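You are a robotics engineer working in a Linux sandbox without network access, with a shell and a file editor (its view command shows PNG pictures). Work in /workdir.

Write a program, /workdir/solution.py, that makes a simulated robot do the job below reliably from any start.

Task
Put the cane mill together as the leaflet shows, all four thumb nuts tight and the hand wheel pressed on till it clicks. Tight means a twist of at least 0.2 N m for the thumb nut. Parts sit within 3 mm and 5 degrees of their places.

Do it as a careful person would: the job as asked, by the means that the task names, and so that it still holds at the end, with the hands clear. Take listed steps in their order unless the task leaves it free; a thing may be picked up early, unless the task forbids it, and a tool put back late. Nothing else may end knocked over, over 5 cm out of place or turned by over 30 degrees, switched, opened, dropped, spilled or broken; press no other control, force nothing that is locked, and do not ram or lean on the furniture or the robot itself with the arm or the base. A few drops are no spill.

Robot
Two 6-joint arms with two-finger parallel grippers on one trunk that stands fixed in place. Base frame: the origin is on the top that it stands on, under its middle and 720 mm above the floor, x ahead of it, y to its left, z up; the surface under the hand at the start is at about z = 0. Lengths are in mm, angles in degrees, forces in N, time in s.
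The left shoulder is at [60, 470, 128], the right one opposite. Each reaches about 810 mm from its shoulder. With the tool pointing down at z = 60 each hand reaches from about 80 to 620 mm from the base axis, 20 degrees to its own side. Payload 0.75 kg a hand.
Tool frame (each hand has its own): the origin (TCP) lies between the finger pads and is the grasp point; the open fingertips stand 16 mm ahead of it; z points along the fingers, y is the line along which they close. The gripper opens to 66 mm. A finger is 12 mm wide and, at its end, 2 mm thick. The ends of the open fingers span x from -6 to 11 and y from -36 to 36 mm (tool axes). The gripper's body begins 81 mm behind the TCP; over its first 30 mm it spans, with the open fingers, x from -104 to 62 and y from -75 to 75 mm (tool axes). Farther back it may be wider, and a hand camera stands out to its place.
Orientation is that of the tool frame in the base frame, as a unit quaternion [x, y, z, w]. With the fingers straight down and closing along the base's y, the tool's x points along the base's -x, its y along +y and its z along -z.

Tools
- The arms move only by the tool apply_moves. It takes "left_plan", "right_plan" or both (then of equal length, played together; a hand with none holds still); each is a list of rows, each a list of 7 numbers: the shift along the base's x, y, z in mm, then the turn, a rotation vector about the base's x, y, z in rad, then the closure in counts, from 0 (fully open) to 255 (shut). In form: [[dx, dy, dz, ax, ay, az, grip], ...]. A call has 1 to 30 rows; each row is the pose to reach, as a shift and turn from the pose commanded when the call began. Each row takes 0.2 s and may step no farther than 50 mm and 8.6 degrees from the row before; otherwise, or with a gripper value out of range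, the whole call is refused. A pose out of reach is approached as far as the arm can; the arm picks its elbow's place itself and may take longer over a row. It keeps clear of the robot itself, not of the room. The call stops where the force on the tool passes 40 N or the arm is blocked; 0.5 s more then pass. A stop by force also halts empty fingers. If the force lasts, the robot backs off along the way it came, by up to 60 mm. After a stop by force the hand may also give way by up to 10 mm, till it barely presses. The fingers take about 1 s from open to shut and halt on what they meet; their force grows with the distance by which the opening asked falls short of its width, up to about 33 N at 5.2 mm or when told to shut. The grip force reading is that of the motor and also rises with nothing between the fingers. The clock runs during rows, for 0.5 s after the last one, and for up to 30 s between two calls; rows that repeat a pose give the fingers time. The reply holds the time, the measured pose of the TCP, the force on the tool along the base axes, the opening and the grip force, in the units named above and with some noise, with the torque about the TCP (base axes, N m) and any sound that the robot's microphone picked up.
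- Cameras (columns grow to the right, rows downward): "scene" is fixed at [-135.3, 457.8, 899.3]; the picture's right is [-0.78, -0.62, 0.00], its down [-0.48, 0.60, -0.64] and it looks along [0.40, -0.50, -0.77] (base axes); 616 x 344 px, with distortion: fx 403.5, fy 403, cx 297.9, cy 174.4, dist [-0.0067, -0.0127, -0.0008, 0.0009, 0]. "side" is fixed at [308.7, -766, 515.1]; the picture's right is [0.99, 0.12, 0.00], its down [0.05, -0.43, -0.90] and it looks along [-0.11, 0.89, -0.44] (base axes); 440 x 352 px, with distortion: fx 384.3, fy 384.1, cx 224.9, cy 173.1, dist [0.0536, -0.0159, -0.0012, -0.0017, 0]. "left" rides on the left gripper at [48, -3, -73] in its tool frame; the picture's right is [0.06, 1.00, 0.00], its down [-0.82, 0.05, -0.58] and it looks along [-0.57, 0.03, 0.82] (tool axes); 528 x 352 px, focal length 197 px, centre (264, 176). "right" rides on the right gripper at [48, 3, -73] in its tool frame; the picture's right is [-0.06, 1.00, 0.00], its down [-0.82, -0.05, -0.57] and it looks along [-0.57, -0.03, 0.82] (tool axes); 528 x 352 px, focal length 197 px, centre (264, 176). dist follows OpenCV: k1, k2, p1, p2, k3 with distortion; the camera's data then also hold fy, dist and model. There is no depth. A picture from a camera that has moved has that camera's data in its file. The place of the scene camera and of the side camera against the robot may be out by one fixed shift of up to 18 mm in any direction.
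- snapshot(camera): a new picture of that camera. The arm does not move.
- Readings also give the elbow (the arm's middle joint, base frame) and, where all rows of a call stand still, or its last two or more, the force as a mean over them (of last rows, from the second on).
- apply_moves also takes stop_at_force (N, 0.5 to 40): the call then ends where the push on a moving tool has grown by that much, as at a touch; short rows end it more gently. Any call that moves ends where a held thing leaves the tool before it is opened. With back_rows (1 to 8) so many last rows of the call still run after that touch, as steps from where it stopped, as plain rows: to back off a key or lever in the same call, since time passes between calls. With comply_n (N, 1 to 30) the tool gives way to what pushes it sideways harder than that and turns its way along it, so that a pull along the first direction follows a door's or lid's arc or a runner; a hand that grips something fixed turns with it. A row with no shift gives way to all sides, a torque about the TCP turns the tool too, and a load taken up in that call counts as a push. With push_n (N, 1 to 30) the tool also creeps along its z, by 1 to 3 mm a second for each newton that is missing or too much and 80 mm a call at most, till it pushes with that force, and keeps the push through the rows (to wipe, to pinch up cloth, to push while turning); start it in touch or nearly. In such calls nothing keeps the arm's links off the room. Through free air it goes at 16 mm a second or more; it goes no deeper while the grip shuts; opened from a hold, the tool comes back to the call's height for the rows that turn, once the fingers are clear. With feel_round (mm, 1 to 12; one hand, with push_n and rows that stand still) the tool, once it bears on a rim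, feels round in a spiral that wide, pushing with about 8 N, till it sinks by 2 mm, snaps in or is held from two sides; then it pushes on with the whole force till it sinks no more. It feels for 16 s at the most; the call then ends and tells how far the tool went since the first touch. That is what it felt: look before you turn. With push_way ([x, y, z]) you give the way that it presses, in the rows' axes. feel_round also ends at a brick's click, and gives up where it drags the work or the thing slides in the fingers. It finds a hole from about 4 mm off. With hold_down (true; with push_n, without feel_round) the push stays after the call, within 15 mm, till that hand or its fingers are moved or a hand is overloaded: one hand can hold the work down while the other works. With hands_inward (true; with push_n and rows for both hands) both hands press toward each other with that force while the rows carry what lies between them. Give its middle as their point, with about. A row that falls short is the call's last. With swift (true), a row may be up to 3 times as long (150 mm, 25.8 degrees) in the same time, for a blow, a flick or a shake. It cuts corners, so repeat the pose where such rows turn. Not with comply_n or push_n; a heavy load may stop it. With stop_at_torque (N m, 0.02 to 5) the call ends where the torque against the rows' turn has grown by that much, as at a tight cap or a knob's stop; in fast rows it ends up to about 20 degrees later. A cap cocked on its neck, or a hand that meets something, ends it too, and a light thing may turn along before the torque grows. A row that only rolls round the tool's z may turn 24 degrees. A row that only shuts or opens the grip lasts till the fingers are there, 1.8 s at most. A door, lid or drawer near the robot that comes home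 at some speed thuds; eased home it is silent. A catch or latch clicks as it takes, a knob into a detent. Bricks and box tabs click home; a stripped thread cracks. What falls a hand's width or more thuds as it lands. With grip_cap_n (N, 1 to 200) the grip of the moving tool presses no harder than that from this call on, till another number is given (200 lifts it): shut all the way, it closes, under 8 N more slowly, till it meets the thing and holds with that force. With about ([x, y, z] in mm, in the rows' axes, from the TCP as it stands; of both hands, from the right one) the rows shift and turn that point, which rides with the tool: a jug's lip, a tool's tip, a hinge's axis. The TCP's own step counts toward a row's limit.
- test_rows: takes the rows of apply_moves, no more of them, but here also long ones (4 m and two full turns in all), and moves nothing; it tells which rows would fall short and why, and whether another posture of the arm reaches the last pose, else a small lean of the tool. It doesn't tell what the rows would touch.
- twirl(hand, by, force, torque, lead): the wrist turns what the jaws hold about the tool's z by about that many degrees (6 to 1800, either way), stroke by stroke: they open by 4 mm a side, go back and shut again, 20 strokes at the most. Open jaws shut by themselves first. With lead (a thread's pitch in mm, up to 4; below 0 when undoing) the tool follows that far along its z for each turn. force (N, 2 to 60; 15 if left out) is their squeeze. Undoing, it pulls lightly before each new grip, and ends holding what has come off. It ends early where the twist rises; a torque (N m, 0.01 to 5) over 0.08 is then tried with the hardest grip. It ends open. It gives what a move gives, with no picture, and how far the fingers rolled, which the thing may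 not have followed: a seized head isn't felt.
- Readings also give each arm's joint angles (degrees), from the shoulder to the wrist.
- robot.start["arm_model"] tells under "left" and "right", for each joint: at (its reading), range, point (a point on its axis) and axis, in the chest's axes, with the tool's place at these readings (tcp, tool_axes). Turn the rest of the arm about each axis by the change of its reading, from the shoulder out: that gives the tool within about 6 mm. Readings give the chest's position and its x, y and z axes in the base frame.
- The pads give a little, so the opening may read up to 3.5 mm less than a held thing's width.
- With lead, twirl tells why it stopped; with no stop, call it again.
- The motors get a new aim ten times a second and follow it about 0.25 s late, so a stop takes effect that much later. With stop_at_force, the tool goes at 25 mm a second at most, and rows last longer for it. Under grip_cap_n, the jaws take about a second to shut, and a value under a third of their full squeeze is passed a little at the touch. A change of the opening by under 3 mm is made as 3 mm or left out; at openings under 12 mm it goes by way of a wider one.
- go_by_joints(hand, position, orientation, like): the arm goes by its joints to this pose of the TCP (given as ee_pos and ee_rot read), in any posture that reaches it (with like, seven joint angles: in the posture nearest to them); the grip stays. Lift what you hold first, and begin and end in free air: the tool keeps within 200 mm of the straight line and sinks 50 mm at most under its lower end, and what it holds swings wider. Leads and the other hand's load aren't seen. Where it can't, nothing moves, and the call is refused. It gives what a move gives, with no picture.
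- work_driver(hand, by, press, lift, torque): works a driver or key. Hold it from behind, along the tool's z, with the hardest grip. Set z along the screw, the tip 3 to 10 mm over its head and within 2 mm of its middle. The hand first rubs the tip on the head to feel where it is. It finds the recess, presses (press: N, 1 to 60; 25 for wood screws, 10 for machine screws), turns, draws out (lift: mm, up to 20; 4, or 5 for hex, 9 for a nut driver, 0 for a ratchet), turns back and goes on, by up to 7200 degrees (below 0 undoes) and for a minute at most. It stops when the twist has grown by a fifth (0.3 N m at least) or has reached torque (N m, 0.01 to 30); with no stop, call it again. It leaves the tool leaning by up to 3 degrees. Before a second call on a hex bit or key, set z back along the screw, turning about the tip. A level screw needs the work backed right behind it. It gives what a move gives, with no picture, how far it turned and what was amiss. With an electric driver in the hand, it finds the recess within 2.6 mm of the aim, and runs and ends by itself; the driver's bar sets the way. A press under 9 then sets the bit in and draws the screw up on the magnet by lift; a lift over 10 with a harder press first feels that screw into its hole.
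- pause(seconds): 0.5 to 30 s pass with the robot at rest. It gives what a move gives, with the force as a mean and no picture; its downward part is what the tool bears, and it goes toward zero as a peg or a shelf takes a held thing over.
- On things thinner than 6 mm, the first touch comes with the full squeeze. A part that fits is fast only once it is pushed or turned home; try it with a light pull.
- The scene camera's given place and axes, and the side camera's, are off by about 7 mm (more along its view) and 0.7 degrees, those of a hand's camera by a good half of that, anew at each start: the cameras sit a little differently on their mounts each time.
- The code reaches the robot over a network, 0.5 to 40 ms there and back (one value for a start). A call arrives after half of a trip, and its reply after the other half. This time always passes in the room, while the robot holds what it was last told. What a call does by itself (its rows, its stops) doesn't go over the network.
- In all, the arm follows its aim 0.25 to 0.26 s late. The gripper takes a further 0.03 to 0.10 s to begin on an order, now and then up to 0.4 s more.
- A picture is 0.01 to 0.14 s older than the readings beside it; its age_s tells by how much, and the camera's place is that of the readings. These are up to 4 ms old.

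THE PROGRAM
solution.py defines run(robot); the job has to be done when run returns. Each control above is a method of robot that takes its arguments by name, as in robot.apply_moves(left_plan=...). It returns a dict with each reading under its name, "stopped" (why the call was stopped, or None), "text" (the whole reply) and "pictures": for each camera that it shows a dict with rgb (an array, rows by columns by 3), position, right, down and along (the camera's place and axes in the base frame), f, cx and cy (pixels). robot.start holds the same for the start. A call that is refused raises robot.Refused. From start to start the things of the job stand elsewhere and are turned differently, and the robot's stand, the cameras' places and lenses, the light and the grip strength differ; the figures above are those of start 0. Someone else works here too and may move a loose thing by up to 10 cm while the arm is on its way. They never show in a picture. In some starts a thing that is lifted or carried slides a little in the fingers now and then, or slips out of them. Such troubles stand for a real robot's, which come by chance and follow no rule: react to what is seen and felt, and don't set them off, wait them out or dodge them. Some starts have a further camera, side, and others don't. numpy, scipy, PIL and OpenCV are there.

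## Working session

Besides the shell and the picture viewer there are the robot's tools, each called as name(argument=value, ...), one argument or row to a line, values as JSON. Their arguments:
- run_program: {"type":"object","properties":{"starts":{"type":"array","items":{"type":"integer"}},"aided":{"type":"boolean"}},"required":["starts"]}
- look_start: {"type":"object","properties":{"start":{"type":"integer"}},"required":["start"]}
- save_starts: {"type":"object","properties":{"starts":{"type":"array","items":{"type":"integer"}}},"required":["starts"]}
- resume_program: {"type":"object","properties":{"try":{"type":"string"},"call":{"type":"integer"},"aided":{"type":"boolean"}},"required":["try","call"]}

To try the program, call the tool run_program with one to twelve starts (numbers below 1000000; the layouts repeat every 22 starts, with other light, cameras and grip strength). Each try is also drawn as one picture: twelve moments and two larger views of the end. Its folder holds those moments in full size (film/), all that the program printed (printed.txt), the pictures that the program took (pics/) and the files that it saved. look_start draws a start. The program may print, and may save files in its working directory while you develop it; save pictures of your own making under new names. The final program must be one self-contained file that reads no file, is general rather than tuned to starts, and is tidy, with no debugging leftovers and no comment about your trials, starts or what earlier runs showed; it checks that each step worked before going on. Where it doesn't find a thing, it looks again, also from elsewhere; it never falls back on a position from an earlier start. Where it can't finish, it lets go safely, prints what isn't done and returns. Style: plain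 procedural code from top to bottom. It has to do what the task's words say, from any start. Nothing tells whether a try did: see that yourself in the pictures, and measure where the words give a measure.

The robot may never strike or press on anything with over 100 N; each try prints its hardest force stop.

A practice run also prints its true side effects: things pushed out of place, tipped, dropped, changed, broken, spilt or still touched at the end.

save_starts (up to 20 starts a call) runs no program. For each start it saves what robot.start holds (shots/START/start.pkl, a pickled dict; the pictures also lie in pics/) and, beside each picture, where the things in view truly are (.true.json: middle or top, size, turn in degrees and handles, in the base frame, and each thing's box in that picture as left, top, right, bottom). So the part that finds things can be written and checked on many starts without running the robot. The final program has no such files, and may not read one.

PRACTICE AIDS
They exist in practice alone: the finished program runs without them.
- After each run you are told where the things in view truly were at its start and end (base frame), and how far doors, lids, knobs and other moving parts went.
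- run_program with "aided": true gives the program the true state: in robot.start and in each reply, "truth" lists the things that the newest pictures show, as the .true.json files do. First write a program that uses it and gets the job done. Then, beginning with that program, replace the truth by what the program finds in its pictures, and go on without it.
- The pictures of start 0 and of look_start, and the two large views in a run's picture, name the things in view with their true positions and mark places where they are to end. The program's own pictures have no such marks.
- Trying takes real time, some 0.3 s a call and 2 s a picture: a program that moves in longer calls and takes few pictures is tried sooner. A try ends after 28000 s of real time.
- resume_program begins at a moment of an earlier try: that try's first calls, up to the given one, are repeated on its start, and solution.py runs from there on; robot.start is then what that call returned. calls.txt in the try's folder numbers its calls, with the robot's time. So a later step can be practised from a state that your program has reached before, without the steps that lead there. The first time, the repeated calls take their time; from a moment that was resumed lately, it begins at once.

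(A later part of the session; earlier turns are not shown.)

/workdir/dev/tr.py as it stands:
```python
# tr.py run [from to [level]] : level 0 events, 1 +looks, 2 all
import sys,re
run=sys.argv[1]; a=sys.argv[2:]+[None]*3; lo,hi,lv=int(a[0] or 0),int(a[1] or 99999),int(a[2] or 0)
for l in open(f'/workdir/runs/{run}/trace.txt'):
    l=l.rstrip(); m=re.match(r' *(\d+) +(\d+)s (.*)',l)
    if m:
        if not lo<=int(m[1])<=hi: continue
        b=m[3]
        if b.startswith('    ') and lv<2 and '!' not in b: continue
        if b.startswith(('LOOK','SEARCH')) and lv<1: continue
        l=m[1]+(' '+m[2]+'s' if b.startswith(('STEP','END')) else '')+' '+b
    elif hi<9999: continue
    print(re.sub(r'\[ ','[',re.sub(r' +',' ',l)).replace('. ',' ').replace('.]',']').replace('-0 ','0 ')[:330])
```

run_program(
  starts=[0,1,2,4,5,6,7,9],
)

```text
start 0: the program ran to its end; ended at 671 s after 400 calls; force stops 2, the hardest at 44 N; side effects: mill board is still touched; picture: runs/044_start0/film.png
truly, at the start (base frame, mm): cane mill frame middle [266.0, -3.0, 93.0], turned -94.0 degrees; short roller middle [127.0, 234.0, 35.0], turned -4.0 degrees; long roller middle [201.0, 227.0, 35.0], turned -4.0 degrees; juice pan middle [307.0, 155.0, 24.0], turned -94.0 degrees; nylon block middle [321.0, 284.0, 33.0], turned -94.0 degrees; brass saddle middle [286.0, -157.0, 24.0], turned -94.0 degrees; nylon block middle [317.0, 229.0, 33.0], turned -94.0 degrees; brass saddle middle [152.0, -148.0, 24.0], turned -94.0 degrees; mill cover middle [283.0, -260.0, 23.0], turned -94.0 degrees; thumb nut middle [131.0, 96.0, 20.0], turned -94.0 degrees; thumb nut middle [127.0, 36.0, 20.0], turned -94.0 degrees; thumb nut middle [123.0, -24.0, 20.0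], turned -94.0 degrees; thumb nut middle [119.0, -84.0, 20.0], turned -94.0 degrees; hand wheel middle [140.0, -252.0, 41.0], turned -94.0 degrees; cane mill leaflet middle [497.0, 23.0, 333.0], turned -88.0 degrees; cane mill board middle [222.0, 0.0, 12.0], turned -94.0 degrees
truly, at the end (base frame, mm): cane mill frame middle [345.0, 22.0, 89.0], turned 120.0 degrees; short roller middle [347.0, 17.0, 83.0], turned -150.0 degrees; long roller middle [345.0, 29.0, 125.0], turned -150.0 degrees; juice pan middle [340.0, 22.0, 41.0], turned 120.0 degrees; nylon block middle [367.0, -13.0, 102.0], turned 120.0 degrees; brass saddle middle [321.0, 9.0, 57.0], turned 120.0 degrees; nylon block middle [327.0, 56.0, 107.0], turned 119.0 degrees; brass saddle middle [99.0, -127.0, 24.0], turned -99.0 degrees; mill cover middle [219.0, -252.0, 23.0], turned -100.0 degrees; thumb nut middle [106.0, 118.0, 20.0], turned -100.0 degrees; thumb nut middle [96.0, 59.0, 20.0], turned -100.0 degrees; thumb nut middle [85.0, 0.0, 20.0], turned -100.0 degrees; thumb nut middle [75.0, -59.0, 20.0], turned -100.0 degrees; hand wheel middle [78.0, -229.0, 41.0], turned -100.0 degrees; cane mill board middle [186.0, 13.0, 12.0], turned -100.0 degrees
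Not done: left saddle, right saddle, cover, thumb nut 1, thumb nut 2, thumb nut 3, thumb nut 4, hand wheel

start 1: the program ran to its end; ended at 1258 s after 758 calls; force stops 0; side effects: mill upper was dropped, not set down; mill nut1 was dropped, not set down; mill saddle1 was dropped, not set down; picture: runs/044_start1/film.png
truly, at the start (base frame, mm): cane mill frame middle [254.0, -5.0, 93.0], turned -88.0 degrees; short roller middle [92.0, 217.0, 35.0], turned 2.0 degrees; long roller middle [166.0, 218.0, 35.0], turned 2.0 degrees; juice pan middle [279.0, 156.0, 24.0], turned -88.0 degrees; nylon block middle [279.0, 286.0, 33.0], turned -88.0 degrees; brass saddle middle [289.0, -156.0, 24.0], turned -88.0 degrees; nylon block middle [281.0, 231.0, 33.0], turned -88.0 degrees; brass saddle middle [154.0, -160.0, 24.0], turned -88.0 degrees; mill cover middle [295.0, -259.0, 23.0], turned -88.0 degrees; thumb nut middle [109.0, 80.0, 20.0], turned -88.0 degrees; thumb nut middle [111.0, 20.0, 20.0], turned -88.0 degrees; thumb nut middle [113.0, -39.0, 20.0], turned -88.0 degrees; thumb nut middle [115.0, -99.0, 20.0], turned -88.0 degrees; hand wheel middle [152.0, -265.0, 41.0], turned -88.0 degrees; cane mill leaflet middle [502.0, -3.0, 333.0], turned -93.0 degrees; cane mill board middle [209.0, -6.0, 12.0], turned -88.0 degrees
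truly, at the end (base frame, mm): cane mill frame middle [254.0, -5.0, 93.0], turned -88.0 degrees; short roller middle [253.0, 2.0, 86.0], turned 2.0 degrees; long roller middle [254.0, -14.0, 128.0], turned 2.0 degrees; juice pan middle [254.0, -5.0, 44.0], turned -88.0 degrees; nylon block middle [252.0, 34.0, 108.0], turned -88.0 degrees; brass saddle middle [252.0, 35.0, 141.0], turned 92.0 degrees; nylon block middle [254.0, -46.0, 108.0], turned 92.0 degrees; brass saddle middle [254.0, -46.0, 141.0], turned 92.0 degrees; mill cover middle [253.0, -5.0, 164.0], turned -88.0 degrees; thumb nut middle [225.0, 34.0, 172.0], turned 44.0 degrees; thumb nut middle [279.0, 36.0, 172.0], turned 114.0 degrees; thumb nut middle [228.0, -46.0, 172.0], turned -122.0 degrees; thumb nut middle [282.0, -44.0, 172.0], turned -141.0 degrees; hand wheel middle [257.0, -95.0, 127.0], turned 2.0 degrees; cane mill board middle [209.0, -6.0, 12.0], turned -88.0 degrees
The mill is put together.

start 2: the program ran to its end; ended at 1514 s after 847 calls; force stops 0; side effects: mill nut0 was dropped, not set down; mill lower was dropped, not set down; mill block1 was dropped, not set down; picture: runs/044_start2/film.png
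truly, at the start (base frame, mm): cane mill frame middle [265.0, 26.0, 93.0], turned -93.0 degrees; short roller middle [121.0, 260.0, 35.0], turned -3.0 degrees; long roller middle [195.0, 256.0, 35.0], turned -3.0 degrees; juice pan middle [302.0, 185.0, 24.0], turned -93.0 degrees; nylon block middle [313.0, 314.0, 33.0], turned -93.0 degrees; brass saddle middle [287.0, -127.0, 24.0], turned -93.0 degrees; nylon block middle [311.0, 259.0, 33.0], turned -93.0 degrees; brass saddle middle [152.0, -121.0, 24.0], turned -93.0 degrees; mill cover middle [285.0, -230.0, 23.0], turned -93.0 degrees; thumb nut middle [127.0, 123.0, 20.0], turned -93.0 degrees; thumb nut middle [124.0, 63.0, 20.0], turned -93.0 degrees; thumb nut middle [121.0, 3.0, 20.0], turned -93.0 degrees; thumb nut middle [118.0, -57.0, 20.0], turned -93.0 degrees; hand wheel middle [142.0, -225.0, 41.0], turned -93.0 degrees; cane mill leaflet middle [510.0, 26.0, 333.0], turned -90.0 degrees; cane mill board middle [220.0, 28.0, 12.0], turned -93.0 degrees
truly, at the end (base frame, mm): cane mill frame middle [265.0, 26.0, 93.0], turned -93.0 degrees; short roller middle [265.0, 31.0, 86.0], turned -3.0 degrees; long roller middle [265.0, 17.0, 128.0], turned -3.0 degrees; juice pan middle [265.0, 25.0, 44.0], turned -92.0 degrees; nylon block middle [267.0, 66.0, 108.0], turned -93.0 degrees; brass saddle middle [267.0, 66.0, 141.0], turned 87.0 degrees; nylon block middle [263.0, -14.0, 108.0], turned -93.0 degrees; brass saddle middle [263.0, -14.0, 141.0], turned 87.0 degrees; mill cover middle [264.0, 27.0, 164.0], turned -93.0 degrees; thumb nut middle [240.0, 68.0, 172.0], turned 83.0 degrees; thumb nut middle [294.0, 65.0, 172.0], turned 102.0 degrees; thumb nut middle [236.0, -12.0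, 172.0], turned -5.0 degrees; thumb nut middle [290.0, -15.0, 172.0], turned -127.0 degrees; hand wheel middle [262.0, -64.0, 128.0], turned -3.0 degrees; cane mill board middle [220.0, 28.0, 12.0], turned -93.0 degrees
The mill is put together.

start 4: the program ran to its end; ended at 806 s after 398 calls; force stops 0; side effects: mill upper was dropped, not set down; mill saddle0 was dropped, not set down; mill lower was dropped, not set down; picture: runs/044_start4/film.png
truly, at the start (base frame, mm): cane mill frame middle [259.0, -30.0, 93.0], turned -89.0 degrees; short roller middle [100.0, 194.0, 35.0], turned 1.0 degrees; long roller middle [174.0, 194.0, 35.0], turned 1.0 degrees; juice pan middle [285.0, 130.0, 24.0], turned -89.0 degrees; nylon block middle [288.0, 261.0, 33.0], turned -89.0 degrees; brass saddle middle [292.0, -181.0, 24.0], turned -89.0 degrees; nylon block middle [289.0, 206.0, 33.0], turned -89.0 degrees; brass saddle middle [157.0, -184.0, 24.0], turned -89.0 degrees; mill cover middle [297.0, -284.0, 23.0], turned -89.0 degrees; thumb nut middle [115.0, 57.0, 20.0], turned -89.0 degrees; thumb nut middle [116.0, -3.0, 20.0], turned -89.0 degrees; thumb nut middle [118.0, -63.0, 20.0], turned -89.0 degrees; thumb nut middle [119.0, -123.0, 20.0], turned -89.0 degrees; hand wheel middle [154.0, -289.0, 41.0], turned -89.0 degrees; cane mill leaflet middle [496.0, 18.0, 333.0], turned -90.0 degrees; cane mill board middle [214.0, -31.0, 12.0], turned -89.0 degrees
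truly, at the end (base frame, mm): cane mill frame middle [259.0, -30.0, 93.0], turned -89.0 degrees; short roller middle [259.0, -26.0, 86.0], turned -179.0 degrees; long roller middle [259.0, -39.0, 128.0], turned 1.0 degrees; juice pan middle [260.0, -28.0, 44.0], turned -89.0 degrees; nylon block middle [258.0, 11.0, 108.0], turned -89.0 degrees; brass saddle middle [306.0, -152.0, 32.0], turned 91.0 degrees; nylon block middle [260.0, -69.0, 108.0], turned 91.0 degrees; brass saddle middle [157.0, -184.0, 24.0], turned -89.0 degrees; mill cover middle [297.0, -284.0, 23.0], turned -89.0 degrees; thumb nut middle [115.0, 57.0, 20.0], turned -89.0 degrees; thumb nut middle [116.0, -3.0, 20.0], turned -89.0 degrees; thumb nut middle [118.0, -63.0, 20.0], turned -89.0 degrees; thumb nut middle [119.0, -123.0, 20.0], turned -89.0 degrees; hand wheel middle [154.0, -289.0, 41.0], turned -89.0 degrees; cane mill board middle [214.0, -31.0, 12.0], turned -89.0 degrees
Not done: left saddle, right saddle, cover, thumb nut 1, thumb nut 2, thumb nut 3, thumb nut 4, hand wheel

start 5: the program ran to its end; ended at 4201 s after 1360 calls; force stops 0; side effects: mill lower on the floor; picture: runs/044_start5/film.png
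truly, at the start (base frame, mm): cane mill frame middle [255.0, 32.0, 93.0], turned -89.0 degrees; short roller middle [98.0, 257.0, 35.0], turned 1.0 degrees; long roller middle [172.0, 256.0, 35.0], turned 1.0 degrees; juice pan middle [283.0, 192.0, 24.0], turned -89.0 degrees; nylon block middle [286.0, 322.0, 33.0], turned -89.0 degrees; brass saddle middle [287.0, -120.0, 24.0], turned -89.0 degrees; nylon block middle [287.0, 267.0, 33.0], turned -89.0 degrees; brass saddle middle [152.0, -121.0, 24.0], turned -89.0 degrees; mill cover middle [292.0, -223.0, 23.0], turned -89.0 degrees; thumb nut middle [112.0, 120.0, 20.0], turned -89.0 degrees; thumb nut middle [113.0, 60.0, 20.0], turned -89.0 degrees; thumb nut middle [114.0, 0.0, 20.0], turned -89.0 degrees; thumb nut middle [115.0, -60.0, 20.0], turned -89.0 degrees; hand wheel middle [149.0, -226.0, 41.0], turned -89.0 degrees; cane mill leaflet middle [500.0, 12.0, 333.0], turned -88.0 degrees; cane mill board middle [210.0, 31.0, 12.0], turned -89.0 degrees
truly, at the end (base frame, mm): cane mill frame middle [255.0, 32.0, 93.0], turned -89.0 degrees; short roller middle [-381.0, 248.0, -701.0], turned -80.0 degrees; long roller middle [172.0, 255.0, 35.0], turned 1.0 degrees; juice pan middle [255.0, 32.0, 44.0], turned -89.0 degrees; nylon block middle [286.0, 322.0, 33.0], turned -89.0 degrees; brass saddle middle [287.0, -120.0, 24.0], turned -89.0 degrees; nylon block middle [287.0, 267.0, 33.0], turned -89.0 degrees; brass saddle middle [153.0, -121.0, 24.0], turned -89.0 degrees; mill cover middle [292.0, -223.0, 23.0], turned -89.0 degrees; thumb nut middle [11.0, 245.0, 13.0], turned 91.0 degrees; thumb nut middle [102.0, 52.0, 20.0], turned -20.0 degrees; thumb nut middle [114.0, 0.0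, 20.0], turned -89.0 degrees; thumb nut middle [115.0, -60.0, 20.0], turned -89.0 degrees; hand wheel middle [149.0, -226.0, 41.0], turned -89.0 degrees; cane mill board middle [210.0, 31.0, 12.0], turned -89.0 degrees
Not done: short roller, right block, left block, long roller, left saddle, right saddle, cover, thumb nut 1, thumb nut 2, thumb nut 3, thumb nut 4, hand wheel

start 6: the program ran to its end; ended at 1077 s after 675 calls; force stops 0; side effects: mill cover was dropped, not set down; mill nut2 was dropped, not set down; mill nut1 was dropped, not set down; picture: runs/044_start6/film.png
truly, at the start (base frame, mm): cane mill frame middle [259.0, 11.0, 93.0], turned -89.0 degrees; short roller middle [101.0, 236.0, 35.0], turned 1.0 degrees; long roller middle [175.0, 236.0, 35.0], turned 1.0 degrees; juice pan middle [286.0, 172.0, 24.0], turned -89.0 degrees; nylon block middle [289.0, 302.0, 33.0], turned -89.0 degrees; brass saddle middle [291.0, -140.0, 24.0], turned -89.0 degrees; nylon block middle [290.0, 247.0, 33.0], turned -89.0 degrees; brass saddle middle [156.0, -142.0, 24.0], turned -89.0 degrees; mill cover middle [295.0, -243.0, 23.0], turned -89.0 degrees; thumb nut middle [115.0, 99.0, 20.0], turned -89.0 degrees; thumb nut middle [116.0, 39.0, 20.0], turned -89.0 degrees; thumb nut middle [117.0, -21.0, 20.0], turned -89.0 degrees; thumb nut middle [118.0, -81.0, 20.0], turned -89.0 degrees; hand wheel middle [152.0, -247.0, 41.0], turned -89.0 degrees; cane mill leaflet middle [501.0, 20.0, 333.0], turned -93.0 degrees; cane mill board middle [214.0, 11.0, 12.0], turned -89.0 degrees
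truly, at the end (base frame, mm): cane mill frame middle [259.0, 12.0, 93.0], turned -89.0 degrees; short roller middle [258.0, 18.0, 86.0], turned 1.0 degrees; long roller middle [258.0, 3.0, 128.0], turned 0.0 degrees; juice pan middle [258.0, 11.0, 44.0], turned -89.0 degrees; nylon block middle [259.0, 51.0, 108.0], turned 90.0 degrees; brass saddle middle [258.0, 51.0, 141.0], turned -90.0 degrees; nylon block middle [258.0, -29.0, 108.0], turned -90.0 degrees; brass saddle middle [259.0, -29.0, 141.0], turned -89.0 degrees; mill cover middle [260.0, 10.0, 164.0], turned -89.0 degrees; thumb nut middle [231.0, 51.0, 172.0], turned 39.0 degrees; thumb nut middle [285.0, 52.0, 165.0], turned -136.0 degrees; thumb nut middle [232.0, -29.0, 172.0], turned 54.0 degrees; thumb nut middle [286.0, -28.0, 172.0], turned -148.0 degrees; hand wheel middle [257.0, -78.0, 129.0], turned 180.0 degrees; cane mill board middle [214.0, 11.0, 12.0], turned -89.0 degrees
The mill is put together.

start 7: the program ran to its end; ended at 212 s after 91 calls; force stops 0; side effects: none; picture: runs/044_start7/film.png
truly, at the start (base frame, mm): cane mill frame middle [267.0, -31.0, 93.0], turned -90.0 degrees; short roller middle [111.0, 195.0, 35.0], turned 0.0 degrees; long roller middle [185.0, 194.0, 35.0], turned 0.0 degrees; juice pan middle [296.0, 129.0, 24.0], turned -90.0 degrees; nylon block middle [300.0, 259.0, 33.0], turned -90.0 degrees; brass saddle middle [298.0, -183.0, 24.0], turned -90.0 degrees; nylon block middle [301.0, 204.0, 33.0], turned -90.0 degrees; brass saddle middle [163.0, -184.0, 24.0], turned -90.0 degrees; mill cover middle [301.0, -286.0, 23.0], turned -90.0 degrees; thumb nut middle [124.0, 58.0, 20.0], turned -90.0 degrees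; thumb nut middle [125.0, -2.0, 20.0], turned -90.0 degrees; thumb nut middle [125.0, -62.0, 20.0], turned -90.0 degrees; thumb nut middle [125.0, -122.0, 20.0], turned -90.0 degrees; hand wheel middle [158.0, -289.0, 41.0], turned -90.0 degrees; cane mill leaflet middle [499.0, 24.0, 333.0], turned -87.0 degrees; cane mill board middle [222.0, -32.0, 12.0], turned -90.0 degrees
truly, at the end (base frame, mm): cane mill frame middle [267.0, -31.0, 93.0], turned -90.0 degrees; short roller middle [111.0, 195.0, 35.0], turned 0.0 degrees; long roller middle [185.0, 193.0, 35.0], turned 0.0 degrees; juice pan middle [283.0, 52.0, 44.0], turned -91.0 degrees; nylon block middle [300.0, 259.0, 33.0], turned -90.0 degrees; brass saddle middle [298.0, -183.0, 24.0], turned -90.0 degrees; nylon block middle [301.0, 204.0, 33.0], turned -90.0 degrees; brass saddle middle [163.0, -184.0, 24.0], turned -90.0 degrees; mill cover middle [301.0, -286.0, 23.0], turned -90.0 degrees; thumb nut middle [124.0, 58.0, 20.0], turned -90.0 degrees; thumb nut middle [125.0, -2.0, 20.0], turned -90.0 degrees; thumb nut middle [125.0, -62.0, 20.0], turned -90.0 degrees; thumb nut middle [125.0, -122.0, 20.0], turned -90.0 degrees; hand wheel middle [158.0, -289.0, 41.0], turned -90.0 degrees; cane mill board middle [222.0, -32.0, 12.0], turned -90.0 degrees
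Not done: juice pan, short roller, right block, left block, long roller, left saddle, right saddle, cover, thumb nut 1, thumb nut 2, thumb nut 3, thumb nut 4, hand wheel

start 9: the program ran to its end; ended at 593 s after 300 calls; force stops 0; side effects: none; picture: runs/044_start9/film.png
truly, at the start (base frame, mm): cane mill frame middle [262.0, -13.0, 93.0], turned -86.0 degrees; short roller middle [93.0, 203.0, 35.0], turned 4.0 degrees; long roller middle [167.0, 206.0, 35.0], turned 4.0 degrees; juice pan middle [282.0, 148.0, 24.0], turned -86.0 degrees; nylon block middle [278.0, 278.0, 33.0], turned -86.0 degrees; brass saddle middle [302.0, -163.0, 24.0], turned -86.0 degrees; nylon block middle [282.0, 224.0, 33.0], turned -86.0 degrees; brass saddle middle [168.0, -172.0, 24.0], turned -86.0 degrees; mill cover middle [312.0, -266.0, 23.0], turned -86.0 degrees; thumb nut middle [115.0, 67.0, 20.0], turned -86.0 degrees; thumb nut middle [119.0, 7.0, 20.0], turned -86.0 degrees; thumb nut middle [123.0, -53.0, 20.0], turned -86.0 degrees; thumb nut middle [127.0, -113.0, 20.0], turned -86.0 degrees; hand wheel middle [170.0, -277.0, 41.0], turned -86.0 degrees; cane mill leaflet middle [492.0, 31.0, 333.0], turned -91.0 degrees; cane mill board middle [217.0, -16.0, 12.0], turned -86.0 degrees
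truly, at the end (base frame, mm): cane mill frame middle [262.0, -13.0, 93.0], turned -86.0 degrees; short roller middle [262.0, -8.0, 86.0], turned 4.0 degrees; long roller middle [167.0, 204.0, 35.0], turned 4.0 degrees; juice pan middle [263.0, -15.0, 44.0], turned -86.0 degrees; nylon block middle [271.0, 119.0, 20.0], turned 1.0 degrees; brass saddle middle [302.0, -163.0, 24.0], turned -86.0 degrees; nylon block middle [264.0, -54.0, 108.0], turned -86.0 degrees; brass saddle middle [168.0, -172.0, 24.0], turned -86.0 degrees; mill cover middle [312.0, -266.0, 23.0], turned -86.0 degrees; thumb nut middle [115.0, 67.0, 20.0], turned -86.0 degrees; thumb nut middle [119.0, 7.0, 20.0], turned -86.0 degrees; thumb nut middle [123.0, -53.0, 20.0], turned -86.0 degrees; thumb nut middle [127.0, -113.0, 20.0], turned -86.0 degrees; hand wheel middle [170.0, -277.0, 41.0], turned -86.0 degrees; cane mill board middle [217.0, -16.0, 12.0], turned -86.0 degrees
Not done: left block, long roller, left saddle, right saddle, cover, thumb nut 1, thumb nut 2, thumb nut 3, thumb nut 4, hand wheel
```

```bash
cd /workdir; python3 dev/rep.py 044 | cut -c1-1500
```

```text
044_start0 400 calls 883s twist  wheel 
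    56 DROPPED pan [274. 83. 253.]; 57 TROUBLE; 72 FIND_AGAIN 21.2s pan [296.4 93.4 31.5] [21.2 94. 19.3] t[ 0.1 -0. ] y-0.2; 72 PLAN_SHIFTING 14.7s left cost 5.2 grip 0.1 skew 0,0 z[ -0.3 -5. -57.1] goal [305.1 179. 12. ]; 175 right block: thud; 175 DROPPED block [324. 147. 229.]; 176 TROUBLE; 192 FIND_AGAIN 116.7s block [325. 200.1 12. ] [ 43.9 201.9 -0.1] t[-0. 0.] y5.7; 299 PLAN_SHIFTING 66.9s right cost 15.5 grip 0.1 skew 0,0 z[ 0.5 7.9 -56.7] goal [ 224. -176.7 12.1]; 352 the frame isn't where it was; 357 row 28 (left hand): the arm was blocked (hand on something outside); 359 row 28 (left hand): LIMIT at 44 N; 367 row 19 (left hand): the arm was blocked (hand on something outside); 372 row 23 (left hand): the arm was blocked (hand on something outside); 374 row 14 (left hand): LIMIT at 40 N; 376 row 5 (left hand): the arm was blocked (hand on something outside); 378; 400 PRINT Not done: left saddle, right saddle, cover, thumb nut 1, thumb nut 2, thumb nut 3, thumb nut 4, hand wheel
044_start1 758 calls 1440s twist  wheel [ -0.6 -60.9 116.7]
    111 PLAN_SHIFTING 45.2s left cost 6.0 grip 0.0 skew 0,0 z[ -0. -0. -57.3] goal [218. 171.4 11.9]; 148 the right hand finds no free path; 186 DROPPED block [301. 176. 149.]; 187 TROUBLE; 202 FIND_AGAIN 81.7s block [301.7 233.4 12. ] [ 48.9 240.4 -0.5] t[0.1 0. ] y-0.3; 248 long roller: thud; 248 DROPPED long roller [228. 73. 255.]; 249 TROUBLE; 265 FIND_AGAIN 58.4s long roller [209.7 126.6 35.4] [-44.1 134.8 23.3] ax[ 1.2 57. -5.4]; 338 the saddle isn't seen where it should be; 353 FIND_AGAIN 19.5s saddle [ 224.3 -141.7 12. ] [ -33.8 -133.5 -0.2] t[ 0. -0.] y2.2; 366 right saddle: thud; 366 DROPPED saddle [ 226. -102. 193.]; 367 TROUBLE; 382 FIND_AGAIN 73.0s saddle [ 221.2 -142.2 19.8] [ -37. -133.8 7.5] t[ 43.4 -37.4] y49.2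; 382 PLAN_SHIFTING 10.4s right cost 26.6 grip 4.0 skew 0,0 z[-35.3 -0.6 -45.2] goal [ 164.1 -177.6 51.5]; 409 PLAN_SHIFTING 99.4s right cost 13.1 grip 4.1 skew 0,0 z[-26.5 25.6 -43.9] goal [ 204. -168.9 11.7]; 516 nut 1: thud; 516 DROPPED nut [241. 61. 231.]; 517 TROUBLE; 543 FIND_AGAIN 33.3s nut [ 98.4 146.8 24.5] [-155.4 157.6 12.1] ax[-18.5 54.2 -0.1]; 543 PLAN_SHIFTING 14.0s left cost 26.4 grip 4.0 skew 0,0 z[-20.1 -0.2 -53.7] goal [234.1 164.6 24.2]; 717 wheel: snap; 758 PRINT The mill is put together.
044_start2 847 calls 1707s twist  wheel [ -0.3 -61.4 116. ]
    90 short roller: thud; 90 DROPPED short roller [189. 111. 210.]; 91 TROUBLE; 106 FIND_AGAIN 53.4s short roller [158.5 160.8 32.7] [-107.4 129.5 20.6] ax[-2.5 57.2 2.4]; 157 right block: thud; 157 DROPPED block [313. 183. 172.]; 158 TROUBLE; 173 FIND_AGAIN 114.2s block [322.9 237.7 12. ] [ 52.7 214.6 -0.1] t[-0. -0.] y-1.7; 274 PLAN_SHIFTING 73.6s right cost 11.0 grip 0.5 skew 0,0 z[ 0.4 8. -56.7] goal [ 214.9 -151.9 12. ]; 354 the saddle slipped out of the fingers; 370 FIND_AGAIN 20.3s saddle [ 151.3 -119.7 12. ] [ -99.8 -150.6 -0.2] t[-0.1 -0. ] y-0.4; 382 DROPPED saddle [186. -95. 142.]; 383 TROUBLE; 431 FIND_AGAIN 257.6s saddle [177.2 -98.1 23.4] [ -75.5 -127.9 11.1] t[ -0.4 -16.5] y54.0; 524 a pose is out of reach; 593 nut 4: thud; 593 DROPPED nut [169. 115. 184.]; 594 TROUBLE; 644 FIND_AGAIN 81.9s nut [144.2 -8.2 24.3] [-113. -39.8 12.3] ax[ 56.3 -10.6 0. ]; 644 PLAN_SHIFTING 11.5s right cost 32.6 grip 4.0 skew 0,0 z[ 20. -0.9 -53.7] goal [ 295.5 -223.6 24.1]; 670 PLAN_SHIFTING 27.6s right cost 20.4 grip 4.0 skew 0,0 z[ 29.9 -36.9 -32.1] goal [ 292.7 -196.4 11.8]; 763 wheel: snap; 802 the wheel doesn't sit right; 847 PRINT The mill is put together.
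044_start4 398 calls 987s twist  wheel 
    92 short roller: thud; 92 DROPPED short roller [ 90. 143. 286.]; 93 TROUBLE; 109 FIND_AGAIN 67.0s short roller [60.1 76.9 28.1] [-193.2 111.4 15.9] ax[54. 3.5 18.8]; 109 PLAN_SHIFTING 45.2s left cost 19.7 grip 3.9 skew 0,0 z[ 36.9 -16.8 -40.5] goal [280.7 127.5 33. ]; 113 a pose is out of reach; 118 PLAN_SHIFTING 75.0s left cost 20.3 grip 4.6 skew 0,0 z[ 37.3 -28. -33.3] goal [280.7 127.5 33. ]; 178 PLAN_SHIFTING 18.7s left cost 3.8 grip 0.1 skew 0,0 z[ 0.2 -8. -56.7] goal [217. 129.6 11.9]; 284 long roller: thud; 284 DROPPED long roller [242. 8. 293.]; 285 TROUBLE; 311 FIND_AGAIN 102.3s long roller [171.8 145.5 32.3] [-79.9 176.9 20.4] ax[ 11.3 -56.2 1.2]; 363 DROPPED saddle [281. -94. 203.]; 364 TROUBLE; 380 FIND_AGAIN 82.2s saddle [ 293.4 -155.9 29.8] [ 33.4 -127.4 17.7] t[53.4 20.6] y-68.1; 380 PLAN_SHIFTING 3.1s None; 380 no hand can take the saddle; 385 PLAN_SHIFTING 2.2s None; 385 no hand can take the saddle; 387 PLAN_SHIFTING 3.0s None; 387 no hand can take the saddle; 389 PLAN_SHIFTING 3.0s None; 389 no hand can take the saddle; 391 PLAN_SHIFTING 3.3s None; 391 no hand can take the saddle; 393 PLAN_SHIFTING 2.2s None; 393 no hand can take the saddle; 395 PLAN_SHIFTING 2.3s None; 395 no hand can take the saddle; 398 PRINT Not done: left saddle, right saddle, cover, thumb nut 1, thumb nut 2, thumb nut 3, thumb nut 4, hand wheel
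044_start5 1360 calls 3656s twist  wheel 
    90 short roller: thud; 90 DROPPED short roller [234. 61. 269.]; 91 short roller: thud; 91 TROUBLE; 274 the short roller is nowhere to be seen; 457; 638; 821; 1002; 1178; 1356; 1360 PRINT Not done: short roller, right block, left block, long roller, left saddle, right saddle, cover, thumb nut 1, thumb nut 2, thumb nut 3, thumb nut
044_start6 675 calls 1229s twist  wheel [ -1.4 -59.9 117.2]
    216 PLAN_SHIFTING 102.2s right cost 11.3 grip 0.1 skew 0,0 z[ -0.2 8. -56.7] goal [ 285.8 -148.6 12. ]; 232 DROPPED saddle [ 291. -150. 95.]; 233 TROUBLE; 248 FIND_AGAIN 84.7s saddle [ 292.7 -144.8 12. ] [ 31.5 -156. -0.3] t[-0. -0.] y-25.5; 248 PLAN_SHIFTING 88.2s right cost 10.8 grip 0.0 skew 0,0 z[ -0. 0. -57.3] goal [ 226.1 -169.7 11.9]; 366 cover: thud; 366 DROPPED cover [ 303. -165. 177.]; 367 TROUBLE; 381 FIND_AGAIN 19.0s cover [ 294.4 -221.9 12. ] [ 31.9 -233.3 0.1] t[-0. -0.] y-0.3; 426 nut 1: thud; 426 DROPPED nut [184. 60. 178.]; 427 TROUBLE; 451 FIND_AGAIN 47.7s nut [142.8 139.1 12. ] [-112.4 130.6 -0. ] ax[-0.1 -0. 57.3]; 492 nut 2: thud; 492 DROPPED nut [144. -41. 165.]; 493 TROUBLE; 509 FIND_AGAIN 12.8s nut [118.6 -39.2 12. ] [-140.3 -47.8 -0.1] ax[-0.1 0. 57.3]; 634 wheel: snap; 675 PRINT The mill is put together.
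044_start7 91 calls 308s twist  wheel 
    54 juice pan: thud; 54 DROPPED pan [270. 45. 271.]; 55 TROUBLE; 70 FIND_AGAIN 22.3s pan [287. 49.1 31.5] [17.9 82.1 18.9] t[0.1 0. ] y-0.9; 70 PLAN_SHIFTING 4.4s None; 70 no hand can take the pan; 75 PLAN_SHIFTING 4.1s None; 75 no hand can take the pan; 77 PLAN_SHIFTING 6.2s None; 77 no hand can take the pan; 79 PLAN_SHIFTING 2.8s None; 79 no hand can take the pan; 81 PLAN_SHIFTING 5.2s None; 81 no hand can take the pan; 86 PLAN_SHIFTING 5.4s None; 86 no hand can take the pan; 88 PLAN_SHIFTING 5.2s None; 88 no hand can take the pan; 91 PRINT Not done: juice pan, short roller, right block, left block, long roller, left saddle, right saddle, cover, thumb nut 1, thumb nut 2, thumb nut 3
044_start9 300 calls 720s twist  wheel 
    54 DROPPED pan [270. 69. 231.]; 55 TROUBLE; 71 FIND_AGAIN 18.8s pan [280.4 108.4 6.6] [ 25.3 122.5 -5.7] t[ 1. -0.4] y-1.9; 151 PLAN_SHIFTING 25.6s left cost 6.4 grip 0.1 skew 0,0 z[ 0.5 -8. -56.7] goal [217.1 141.8 11.9]; 164 DROPPED block [252. 177. 67.]; 165 TROUBLE; 180 FIND_AGAIN 23.8s block [260.3 191.7 12. ] [ 11.3 206.7 -0.7] t[0.1 0.1] y24.1; 180 PLAN_SHIFTING 34.2s left cost 6.4 grip 0.1 skew 0,0 z[ 0.5 -8. -56.7] goal [217.1 142.1 11.9]; 257 left block: thud; 257 DROPPED block [250. 58. 249.]; 258 TROUBLE; 285 FIND_AGAIN 154.4s block [270.4 139.2 20.1] [ 17.5 153.9 7.7] t[ -0.3 -57.3] y-0.3; 285 PLAN_SHIFTING 5.5s None; 285 no hand can take the block; 287 PLAN_SHIFTING 5.1s None; 287 no hand can take the block; 289 PLAN_SHIFTING 4.2s None; 289 no hand can take the block; 291 PLAN_SHIFTING 1.9s None; 291 no hand can take the block; 293 PLAN_SHIFTING 2.6s None; 293 no hand can take the block; 295 PLAN_SHIFTING 2.6s None; 295 no hand can take the block; 297 PLAN_SHIFTING 2.1s None; 297 no hand can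 take the block; 300 PRINT Not done: left block, long roller, left saddle, right saddle, cover, thumb nut 1, thumb nut 2, thumb nut 3, thumb nut 4, hand wheel
```

```bash
cd /workdir; grep -c PLAN_STOPOVER runs/042_*/trace.txt | tr '\n' ' '; python3 dev/tr.py 044_start0 296 360 2 | cut -c1-200
```

```text
runs/042_start24/trace.txt:1 runs/042_start25/trace.txt:1 runs/042_start26/trace.txt:1 runs/042_start27/trace.txt:8 runs/042_start28/trace.txt:1 runs/042_start29/trace.txt:1 runs/042_start31/trace.txt:1 runs/042_start36/trace.txt:1 runs/042_start38/trace.txt:0 runs/042_start41/trace.txt:1 296 l 1 [-2 -1 7.4] F [-2 6 -2] w 49.4 [269.7 0.5 162.4]
297 l 2 [3.6 1 22.2] F [-5 10 -3] w 49.4 [269.7 -0.1 189.9]
298 l 3 [-0.1 -0.5 33.1] F [-5 12 -6] w 49.4 [271.4 -1.5 222.8]
299 LOOK l fr+72 bo+82 sa+64 nu+77 nu+75 nu+78 lo+56 bl+76 bl+72
299 LET_GO 5.1s long roller True [-0.4 0.1 117.2] ax[0 57.3 0.2] frame [269.7 1 12.1]
299 619s STEP fit left saddle
299 PLAN_SHIFTING 66.9s right cost 15.5 grip 0.1 skew 0,0 z[0.5 7.9 -56.7] goal [224 -176.7 12.1]
300 l 20 [-60.3 381.3 12.8] F [2 -3 2] w 49.4 [210.2 379.5 245.6]
301 r 1 [0.9 1.3 1.3] F [-2 -1 -2] w 35.9 [207.6 -380.8 229.5]
302 r 30 [70.9 201.8 -121.8] F [-5 -5 -2] w 35.9 [279.6 -182.9 109.5]
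303 r 6 [10.4 31.2 -20.2] F [-3 -6 0] w 35.9 [289.1 -153.9 88.4]
304 LOOK r fr+71 bo+79 co+74 sa+81 sa+76 nu+72
305 r 3 [-4.6 -2 -33.7] F [1 1 2] w 35.9 [289.4 -153.2 58.5]
306 LOOK r co+69 sa+82 sa+73 nu+67
307 r 2 [-1.2 -0.2 -15 ] F [2 1 3] w 35.9 [288.4 -153 44.3]
308 r 1 [2.6 -2.2 -7.8] F [0 2 2] w 35.9 [288.6 -152.8 36.5]
309 r 1 [1.6 1.3 8 ] F [4 6 -3] w 35.9 [288.3 -153.7 36 ]
310 r 1 [2.1 5.4 5.4] F [-1 -1 -4] w 35.9 [289.7 -152.6 38.8]
311 r 1 [-1.3 -1.8 -4.3] F [0 -1 0] w 15.8 [290.1 -151.9 39.5]
312 r 5 [1.1 3.4 55.6] F [-1 0 -6] w 15.8 sa[27.5 -152.7 46.6] t[0.1 0.6] y0.1
313 LOOK r fr+73 co+74 sa+76 sa+73* sa[27.4 -151.9 46.6] t[0.4 0.4] y0.1
313 PICK_UP 19.8s None saddle right cost 15.5 grip 0.1 skew 0,0 z[0.5 7.9 -56.7] goal [224 -176.7 12.1] slip [-0.9 0 0.8 0 -0.3 0.2]
314 r 19 [-67.6 -26 -2.4] F [4 6 -3] w 15.8 sa[-35.2 -178.6 53.6] t[-0.2 -0.2] y-89.6
315 LOOK r fr+69 bo+82 wh+70 co+76 sa+77 sa+74* bl+75 sa[-34.7 -179.7 53.2] t[-0.2 -0.5] y-89.5
316 r 3 [-2.2 -0.9 -37.5] F [2 1 2] w 15.8 sa[-36.7 -181 20.9] t[-0.5 -0.1] y90.0
317 r 2 [1.4 -2.1 -14.8] F [-2 2 1] w 15.8 sa[-37.4 -182.9 6.4] t[0.3 0.4] y89.7
318 r 1 [2.1 6 3.8] F [-3 -4 -2] w 15.8 sa[-37.2 -182.4 6.2] t[0.2 0.3] y89.7
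319 r 1 [1.3 1.7 1.9] F [-4 -5 -2] w 15.8 sa[-36.4 -181.1 6.9] t[0.1 0.3] y-89.8
320 r 1 [-3.5 -3.4 -11.4] F [2 1 2] w 15.8 sa[-35.2 -180.3 1.5] t[-0.6 0.1] y-89.8
321 r 1 [1.4 2.3 4.1] F [-1 -4 -1] w 27.7 sa[-35.7 -180.4 1.1] t[-0.4 0.3] y-89.8
322 r 1 [1.5 3.8 12.6] F [0 -1 -5] w 27.7 [223.8 -174.6 48.5]
323 r 1 [1.8 -1 10.9] F [0 -1 -5] w 27.7 [224 -173.5 58.9]
324 r 3 [0.7 -0.1 28 ] F [-1 -2 -4] w 27.7 [224.5 -174.5 86.7]
325 r 1 [1.5 -1.5 4.8] F [0 -1 -4] w 27.7 [226.6 -175.5 91.9]
326 LOOK r fr+71 bo+81 wh+71 co+76 sa+77 sa+78 lo+60 bl+68
326 LET_GO 3.2s saddle True [-35.1 -180 0.2] t[-0.1 0 ] y-90.0 frame [269.8 1.1 12.1]
327 r 19 [-15.9 -211 138.4] F [-1 0 -4] w 27.7 [210.2 -374.5 230.5]
328 l 1 [2 -1.9 0.5] F [-2 1 -3] w 36.3 [209.2 380.7 244 ]
329 l 30 [20.2 -449.8 224.4] F [-3 9 -7] w 36.3 [238.5 -74.2 455.2]
330 l 19 [8.9 -81.8 -378.3] F [-1 5 1] w 36.3 [243.9 -149.1 79.7]
331 LOOK l bo+81 wh+76 co+75 sa+78 sa+78
332 l 3 [-19.9 -2.3 -35.4] F [-1 5 1] w 36.3 [223.7 -153.2 44.6]
333 l 2 [7.4 -1.3 22.7] F [3 -9 -3] w 36.3 [225.1 -152.5 47.2]
334 l 2 [-0.2 -5.9 20.2] F [1 -4 -3] w 36.3 [227.3 -157.9 64.5]
335 l 1 [-3.6 2.5 -4.3] F [4 -12 -1] w 36.3 [225.5 -157.6 66.5]
336 LOOK l bo+75 wh+75 co+77 sa+79 sa+82
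337 l 2 [-2.2 4.9 -41.9] F [1 0 3] w 36.3 [225.1 -153.6 41.5]
338 l 1 [1.9 -2.9 7.8] F [-4 11 -1] w 36.3 [223.9 -154.3 42 ]
339 l 1 [4 -2.2 19.6] F [0 0 -4] w 36.3 [224.8 -154.4 45.5]
340 l 1 [-4.4 6 -33.6] F [1 -3 2] w 36.5 [225.8 -151.2 31.6]
341 l 1 [-2.6 -4.5 7 ] F [-3 12 0] w 36.3 [225.8 -151.4 35.4]
342 l 1 [-0.1 -4.5 3.4] F [-4 13 1] w 36.3 [225.2 -155.9 40.3]
343 l 1 [4.6 6.6 -9.3] F [2 -5 1] w 36.3 [225.5 -153.8 34 ]
344 l 1 [-3.1 -5.4 10.9] F [-2 12 -1] w 36.3 [225.7 -156.2 41.7]
345 l 1 [-3.5 4.5 -11.3] F [0 -1 2] w 36.3 [223.5 -155.2 38.8]
346 l 1 [7.5 -1.4 18.7] F [5 -15 0] w 36.3 [223.4 -155.1 37.4]
347 l 1 [2 -0.4 3.1] F [4 -13 -2] w 36.3 [225.2 -155.4 39.2]
348 l 1 [-2.3 -1.1 -5.5] F [1 -2 0] w 15.5 [225.4 -156.1 38.9]
349 l 5 [1 -2.6 65.6] F [-2 3 -6] w 15.5 sa[-34.5 -182.9 55.3] t[-0.2 0.4] y89.7
350 LOOK l bo+80 wh+76 co+73 sa+80 sa+80* sa[-33.6 -183.3 54.1] t[-0.1 0.2] y89.8
350 PICK_UP 26.1s None saddle left cost 14.1 grip 2.0 skew 0,0 z[23.2 -1.3 -52.4] goal [272.3 40.8 139.1] slip [0.9 0.1 -0.1 0 0.4 -0.2]
351 l 27 [19.1 206.1 112.3] F [3 -10 -1] w 15.5 sa[-1.9 39 186.5] t[-0.6 -1.9] y-1.1
352 LOOK l fr-60 bo+82 sa+80* lo+56 sh+71 bl+73 bl+69 sa[-3.1 39 186.7] t[-0.5 -1.9] y-1.0
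352 TROUBLE the frame isn't where it was
353 go_by l 1 [0 0 0] F [0 0 1] w 15.5 sa[-4.5 39.6 179.6] t[0.1 -2.8] y-0.9
354 l 6 [24.7 -41 -78.8] F [0 7 22] w 15.5 sa[22.3 0.5 126.4] t[21 4.8] y3.6
355 l 1 [2.8 -0.4 8 ] F [6 -4 10] w 45.1 sa[30.8 -3.1 117.8] t[20.6 5.3] y3.7
356 LOOK l bo+73 co+74 sa-20* sa[30.8 -2.4 117.6] t[20.6 5.5] y3.7
357 l 30 [-19.1 2.5 -26.2] F [2 -3 3] w 65.5 sa[13.1 -2.6 109.3] t[-8.9 -20 ] y63.8 ! row 28 (left hand): the arm was blocked (hand on something outside)
357 TROUBLE stopped in row 28 (left hand): the arm was blocked (hand on something outside)
358 go_by l 1 [0 0 0] F [-2 3 7] w 65.7 sa[13.1 -2.8 109.2] t[-8.7 -20.1] y64.2
359 l 28 [-20.6 -2.5 -22.7] F [1 1 2] w 65.5 sa[-5.6 28.7 143 ] t[24.5 -0.2] y3.7 ! row 28 (left hand): the force on the tool passed its limit at 44 N
359 TROUBLE stopped in row 28 (left hand): the force on the tool passed its limit at 44 N (the readings are from after the stop)
360 go_by l 1 [0 0 0] F [-1 1 2] w 61.9 sa[-5.6 28.9 139.5] t[24.6 -0.5] y3.9
```

```bash
cd /workdir; grep -h PLAN_STOPOVER runs/04[012]_*/trace.txt | grep -v None | sed 's/  */ /g' | cut -d' ' -f2,5-8,13- | head -24; python3 dev/tr.py 044_start4 90 180 1 | cut -c1-170 | head -50; cd dev; python3 see.py 044_start4 99,104,109,126 2 1
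```

```text
209 38.7s right cost 14.4 z[ -1.3 23.3 -52.3] goal [ 245.9 -133.8 11.9]
231 39.0s right cost 19.0 z[ -0.4 8. -56.7] goal [ 245.9 -133.8 11.9]
684 33.8s left cost 22.8 z[ -6.8 -42. -38.4] goal [250. 166.1 12. ]
710 32.8s left cost 24.3 z[-14.8 -5.6 -55.1] goal [208.9 148.3 12.1]
211 81.7s right cost 11.5 z[ -0.4 -8. -56.7] goal [ 215.2 -172.2 12. ]
239 56.2s right cost 9.7 z[ -0. 0. -57.3] goal [ 271.3 -149.3 11.9]
106 11.8s left cost 3.8 z[ 0.2 -8. -56.7] goal [217.6 129.1 11.9]
210 97.7s right cost 9.9 z[ 5.7 -5.5 -56.7] goal [ 261.6 -126.9 12. ]
215 91.5s right cost 11.7 z[ 0.2 -8. -56.7] goal [ 227.3 -187.4 11.9]
111 19.3s left cost 4.4 z[ -0. -0. -57.3] goal [234.1 147.3 11.9]
107 8.6s left cost 6.5 z[ 0.5 -8. -56.7] goal [217. 142. 12.]
204 125.3s right cost 14.2 z[ -1.3 23.3 -52.3] goal [ 246.5 -134.1 12. ]
109 22.6s left cost 5.7 z[ 0. -0. -57.3] goal [229.9 167.7 12. ]
91 LOOK l bo+78 nu+61 nu+81 nu+77 lo+65 sh+64* sh[-155.2 227 66.6] ax[-0.3 57.3 1 ]
91 PICK_UP 9.8s None short roller left cost 7.4 grip 0.8 skew 0,0 z[0.3 -9.8 -56.5] goal [256.2 -28.7 87.1] slip [-0.1 -0.2 0 0 -0.9 -0.4]
92 l 1 [0 0 0] F [-1 5 -4] w 45.3 sh[-161.2 177.4 273.4] ax[16.4 48.3 -26 ] ! heard: thud
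92 TROUBLE DROPPED short roller [90 143 286]
93 TROUBLE
98 FOUND_ON_WAY_IN 0.0s False [-161.2 177.4 273.4] ax[16.4 48.3 -26 ]
101 LOOK l fr+77 bo+63 nu-25 nu+79 lo+47
105 LOOK l fr+76 bo+72 nu-45 nu+79 lo+51 bl+71 bl+77
109 LOOK l bo+68 nu+63 lo+47
109 SEARCH 16.0s short roller none
109 SEARCH 36.3s short roller 0.60 [60.1 76.9 28.1] [0.9 0.1 0.3]
109 FIND_AGAIN 67.0s short roller [60.1 76.9 28.1] [-193.2 111.4 15.9] ax[54 3.5 18.8]
109 PLAN_SHIFTING 45.2s left cost 19.7 grip 3.9 skew 0,0 z[36.9 -16.8 -40.5] goal [280.7 127.5 33 ]
112 LOOK l bo+71 sh+53
113 l 3 [3.2 0 -33.8] F [1 -2 2] w 58.0 [72.7 84.6 88.8] ! left hand out of reach, approached as far as the arm can: row 1 (row 1: the arm would meet the robot's body; sh
113 TROUBLE a pose is out of reach
118 PLAN_SHIFTING 75.0s left cost 20.3 grip 4.6 skew 0,0 z[37.3 -28 -33.3] goal [280.7 127.5 33 ]
121 LOOK l bo+74 sh+51
123 LOOK l bo+75 sh+47
129 LOOK l sh[-192.2 111 58.7] ax[53.5 2.6 20.2]
129 PICK_UP 15.4s None short roller left cost 20.3 grip 4.6 skew 0,0 z[37.3 -28 -33.3] goal [280.7 127.5 33 ] slip [0.6 0 -1.3 0.6 0.1 -0.8]
132 LOOK l bl+82 sh[20.9 164.8 65.3] ax[-40.2 40.6 4 ]
142 LOOK l fr+70 sh+75
142 LET_GO 2.9s short roller True [26.9 152.7 20.6] ax[-40.8 40.2 1 ] frame [256.3 -29 12 ]
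145 LOOK l fr+68 bo+73 sh+62 bl+80 bl+75
149 LOOK l fr+77 sh+60 bl+75
155 LOOK l fr+75 sh+65* bl+71 sh[26.4 152.3 64 ] ax[-40.7 40.3 1.7]
155 PICK_UP 10.8s None short roller left cost 3.2 grip 0.1 skew 0,0 z[9.1 -4.6 -56.4] goal [256.1 -29.4 87 ] slip [0.2 0 -0.2 0.3 -0.6 -0.3]
157 LOOK l fr+70 bo+74 nu+81 nu+75 nu+75 pa+75 sh+67* sh[4.6 -10.6 199.6] ax[0.1 57.3 0.3]
161 LOOK l fr+66 bo+76 nu+82 nu+76 nu+79 sh+64* sh[-0.2 -0.7 192.6] ax[-0.2 57.3 -0.3]
162 l 3 [-2.1 6.9 -21.1] F [-5 15 -10] w 37.2 stop_at=16 sh[-1.3 0.9 178.5] ax[-0.3 57.3 0.9] ! row 2 (left hand): TOUCH
167 LOOK l fr+66 bo+81 co+70 sa+61 nu+77 nu+79 sh+65* sh[-1.7 2.6 99.8] ax[0.1 57.3 0.3]
171 LOOK l fr+64 bo+80 co+68 sa+68 nu+74 sh+59* sh[0.2 -0.7 76.8] ax[-0.3 57.3 -0.5]
178 LOOK l fr+72 bo+82 sa+73 nu+81 nu+76 nu+77 pa+79 sh+66
178 LET_GO 4.8s short roller True [-0.2 -1 75.1] ax[-0.2 57.3 0.4] frame [256.6 -28.9 12.2]
178 540s STEP fit right block
178 PLAN_SHIFTING 18.7s left cost 3.8 grip 0.1 skew 0,0 z[0.2 -8 -56.7] goal [217 129.6 11.9]
```

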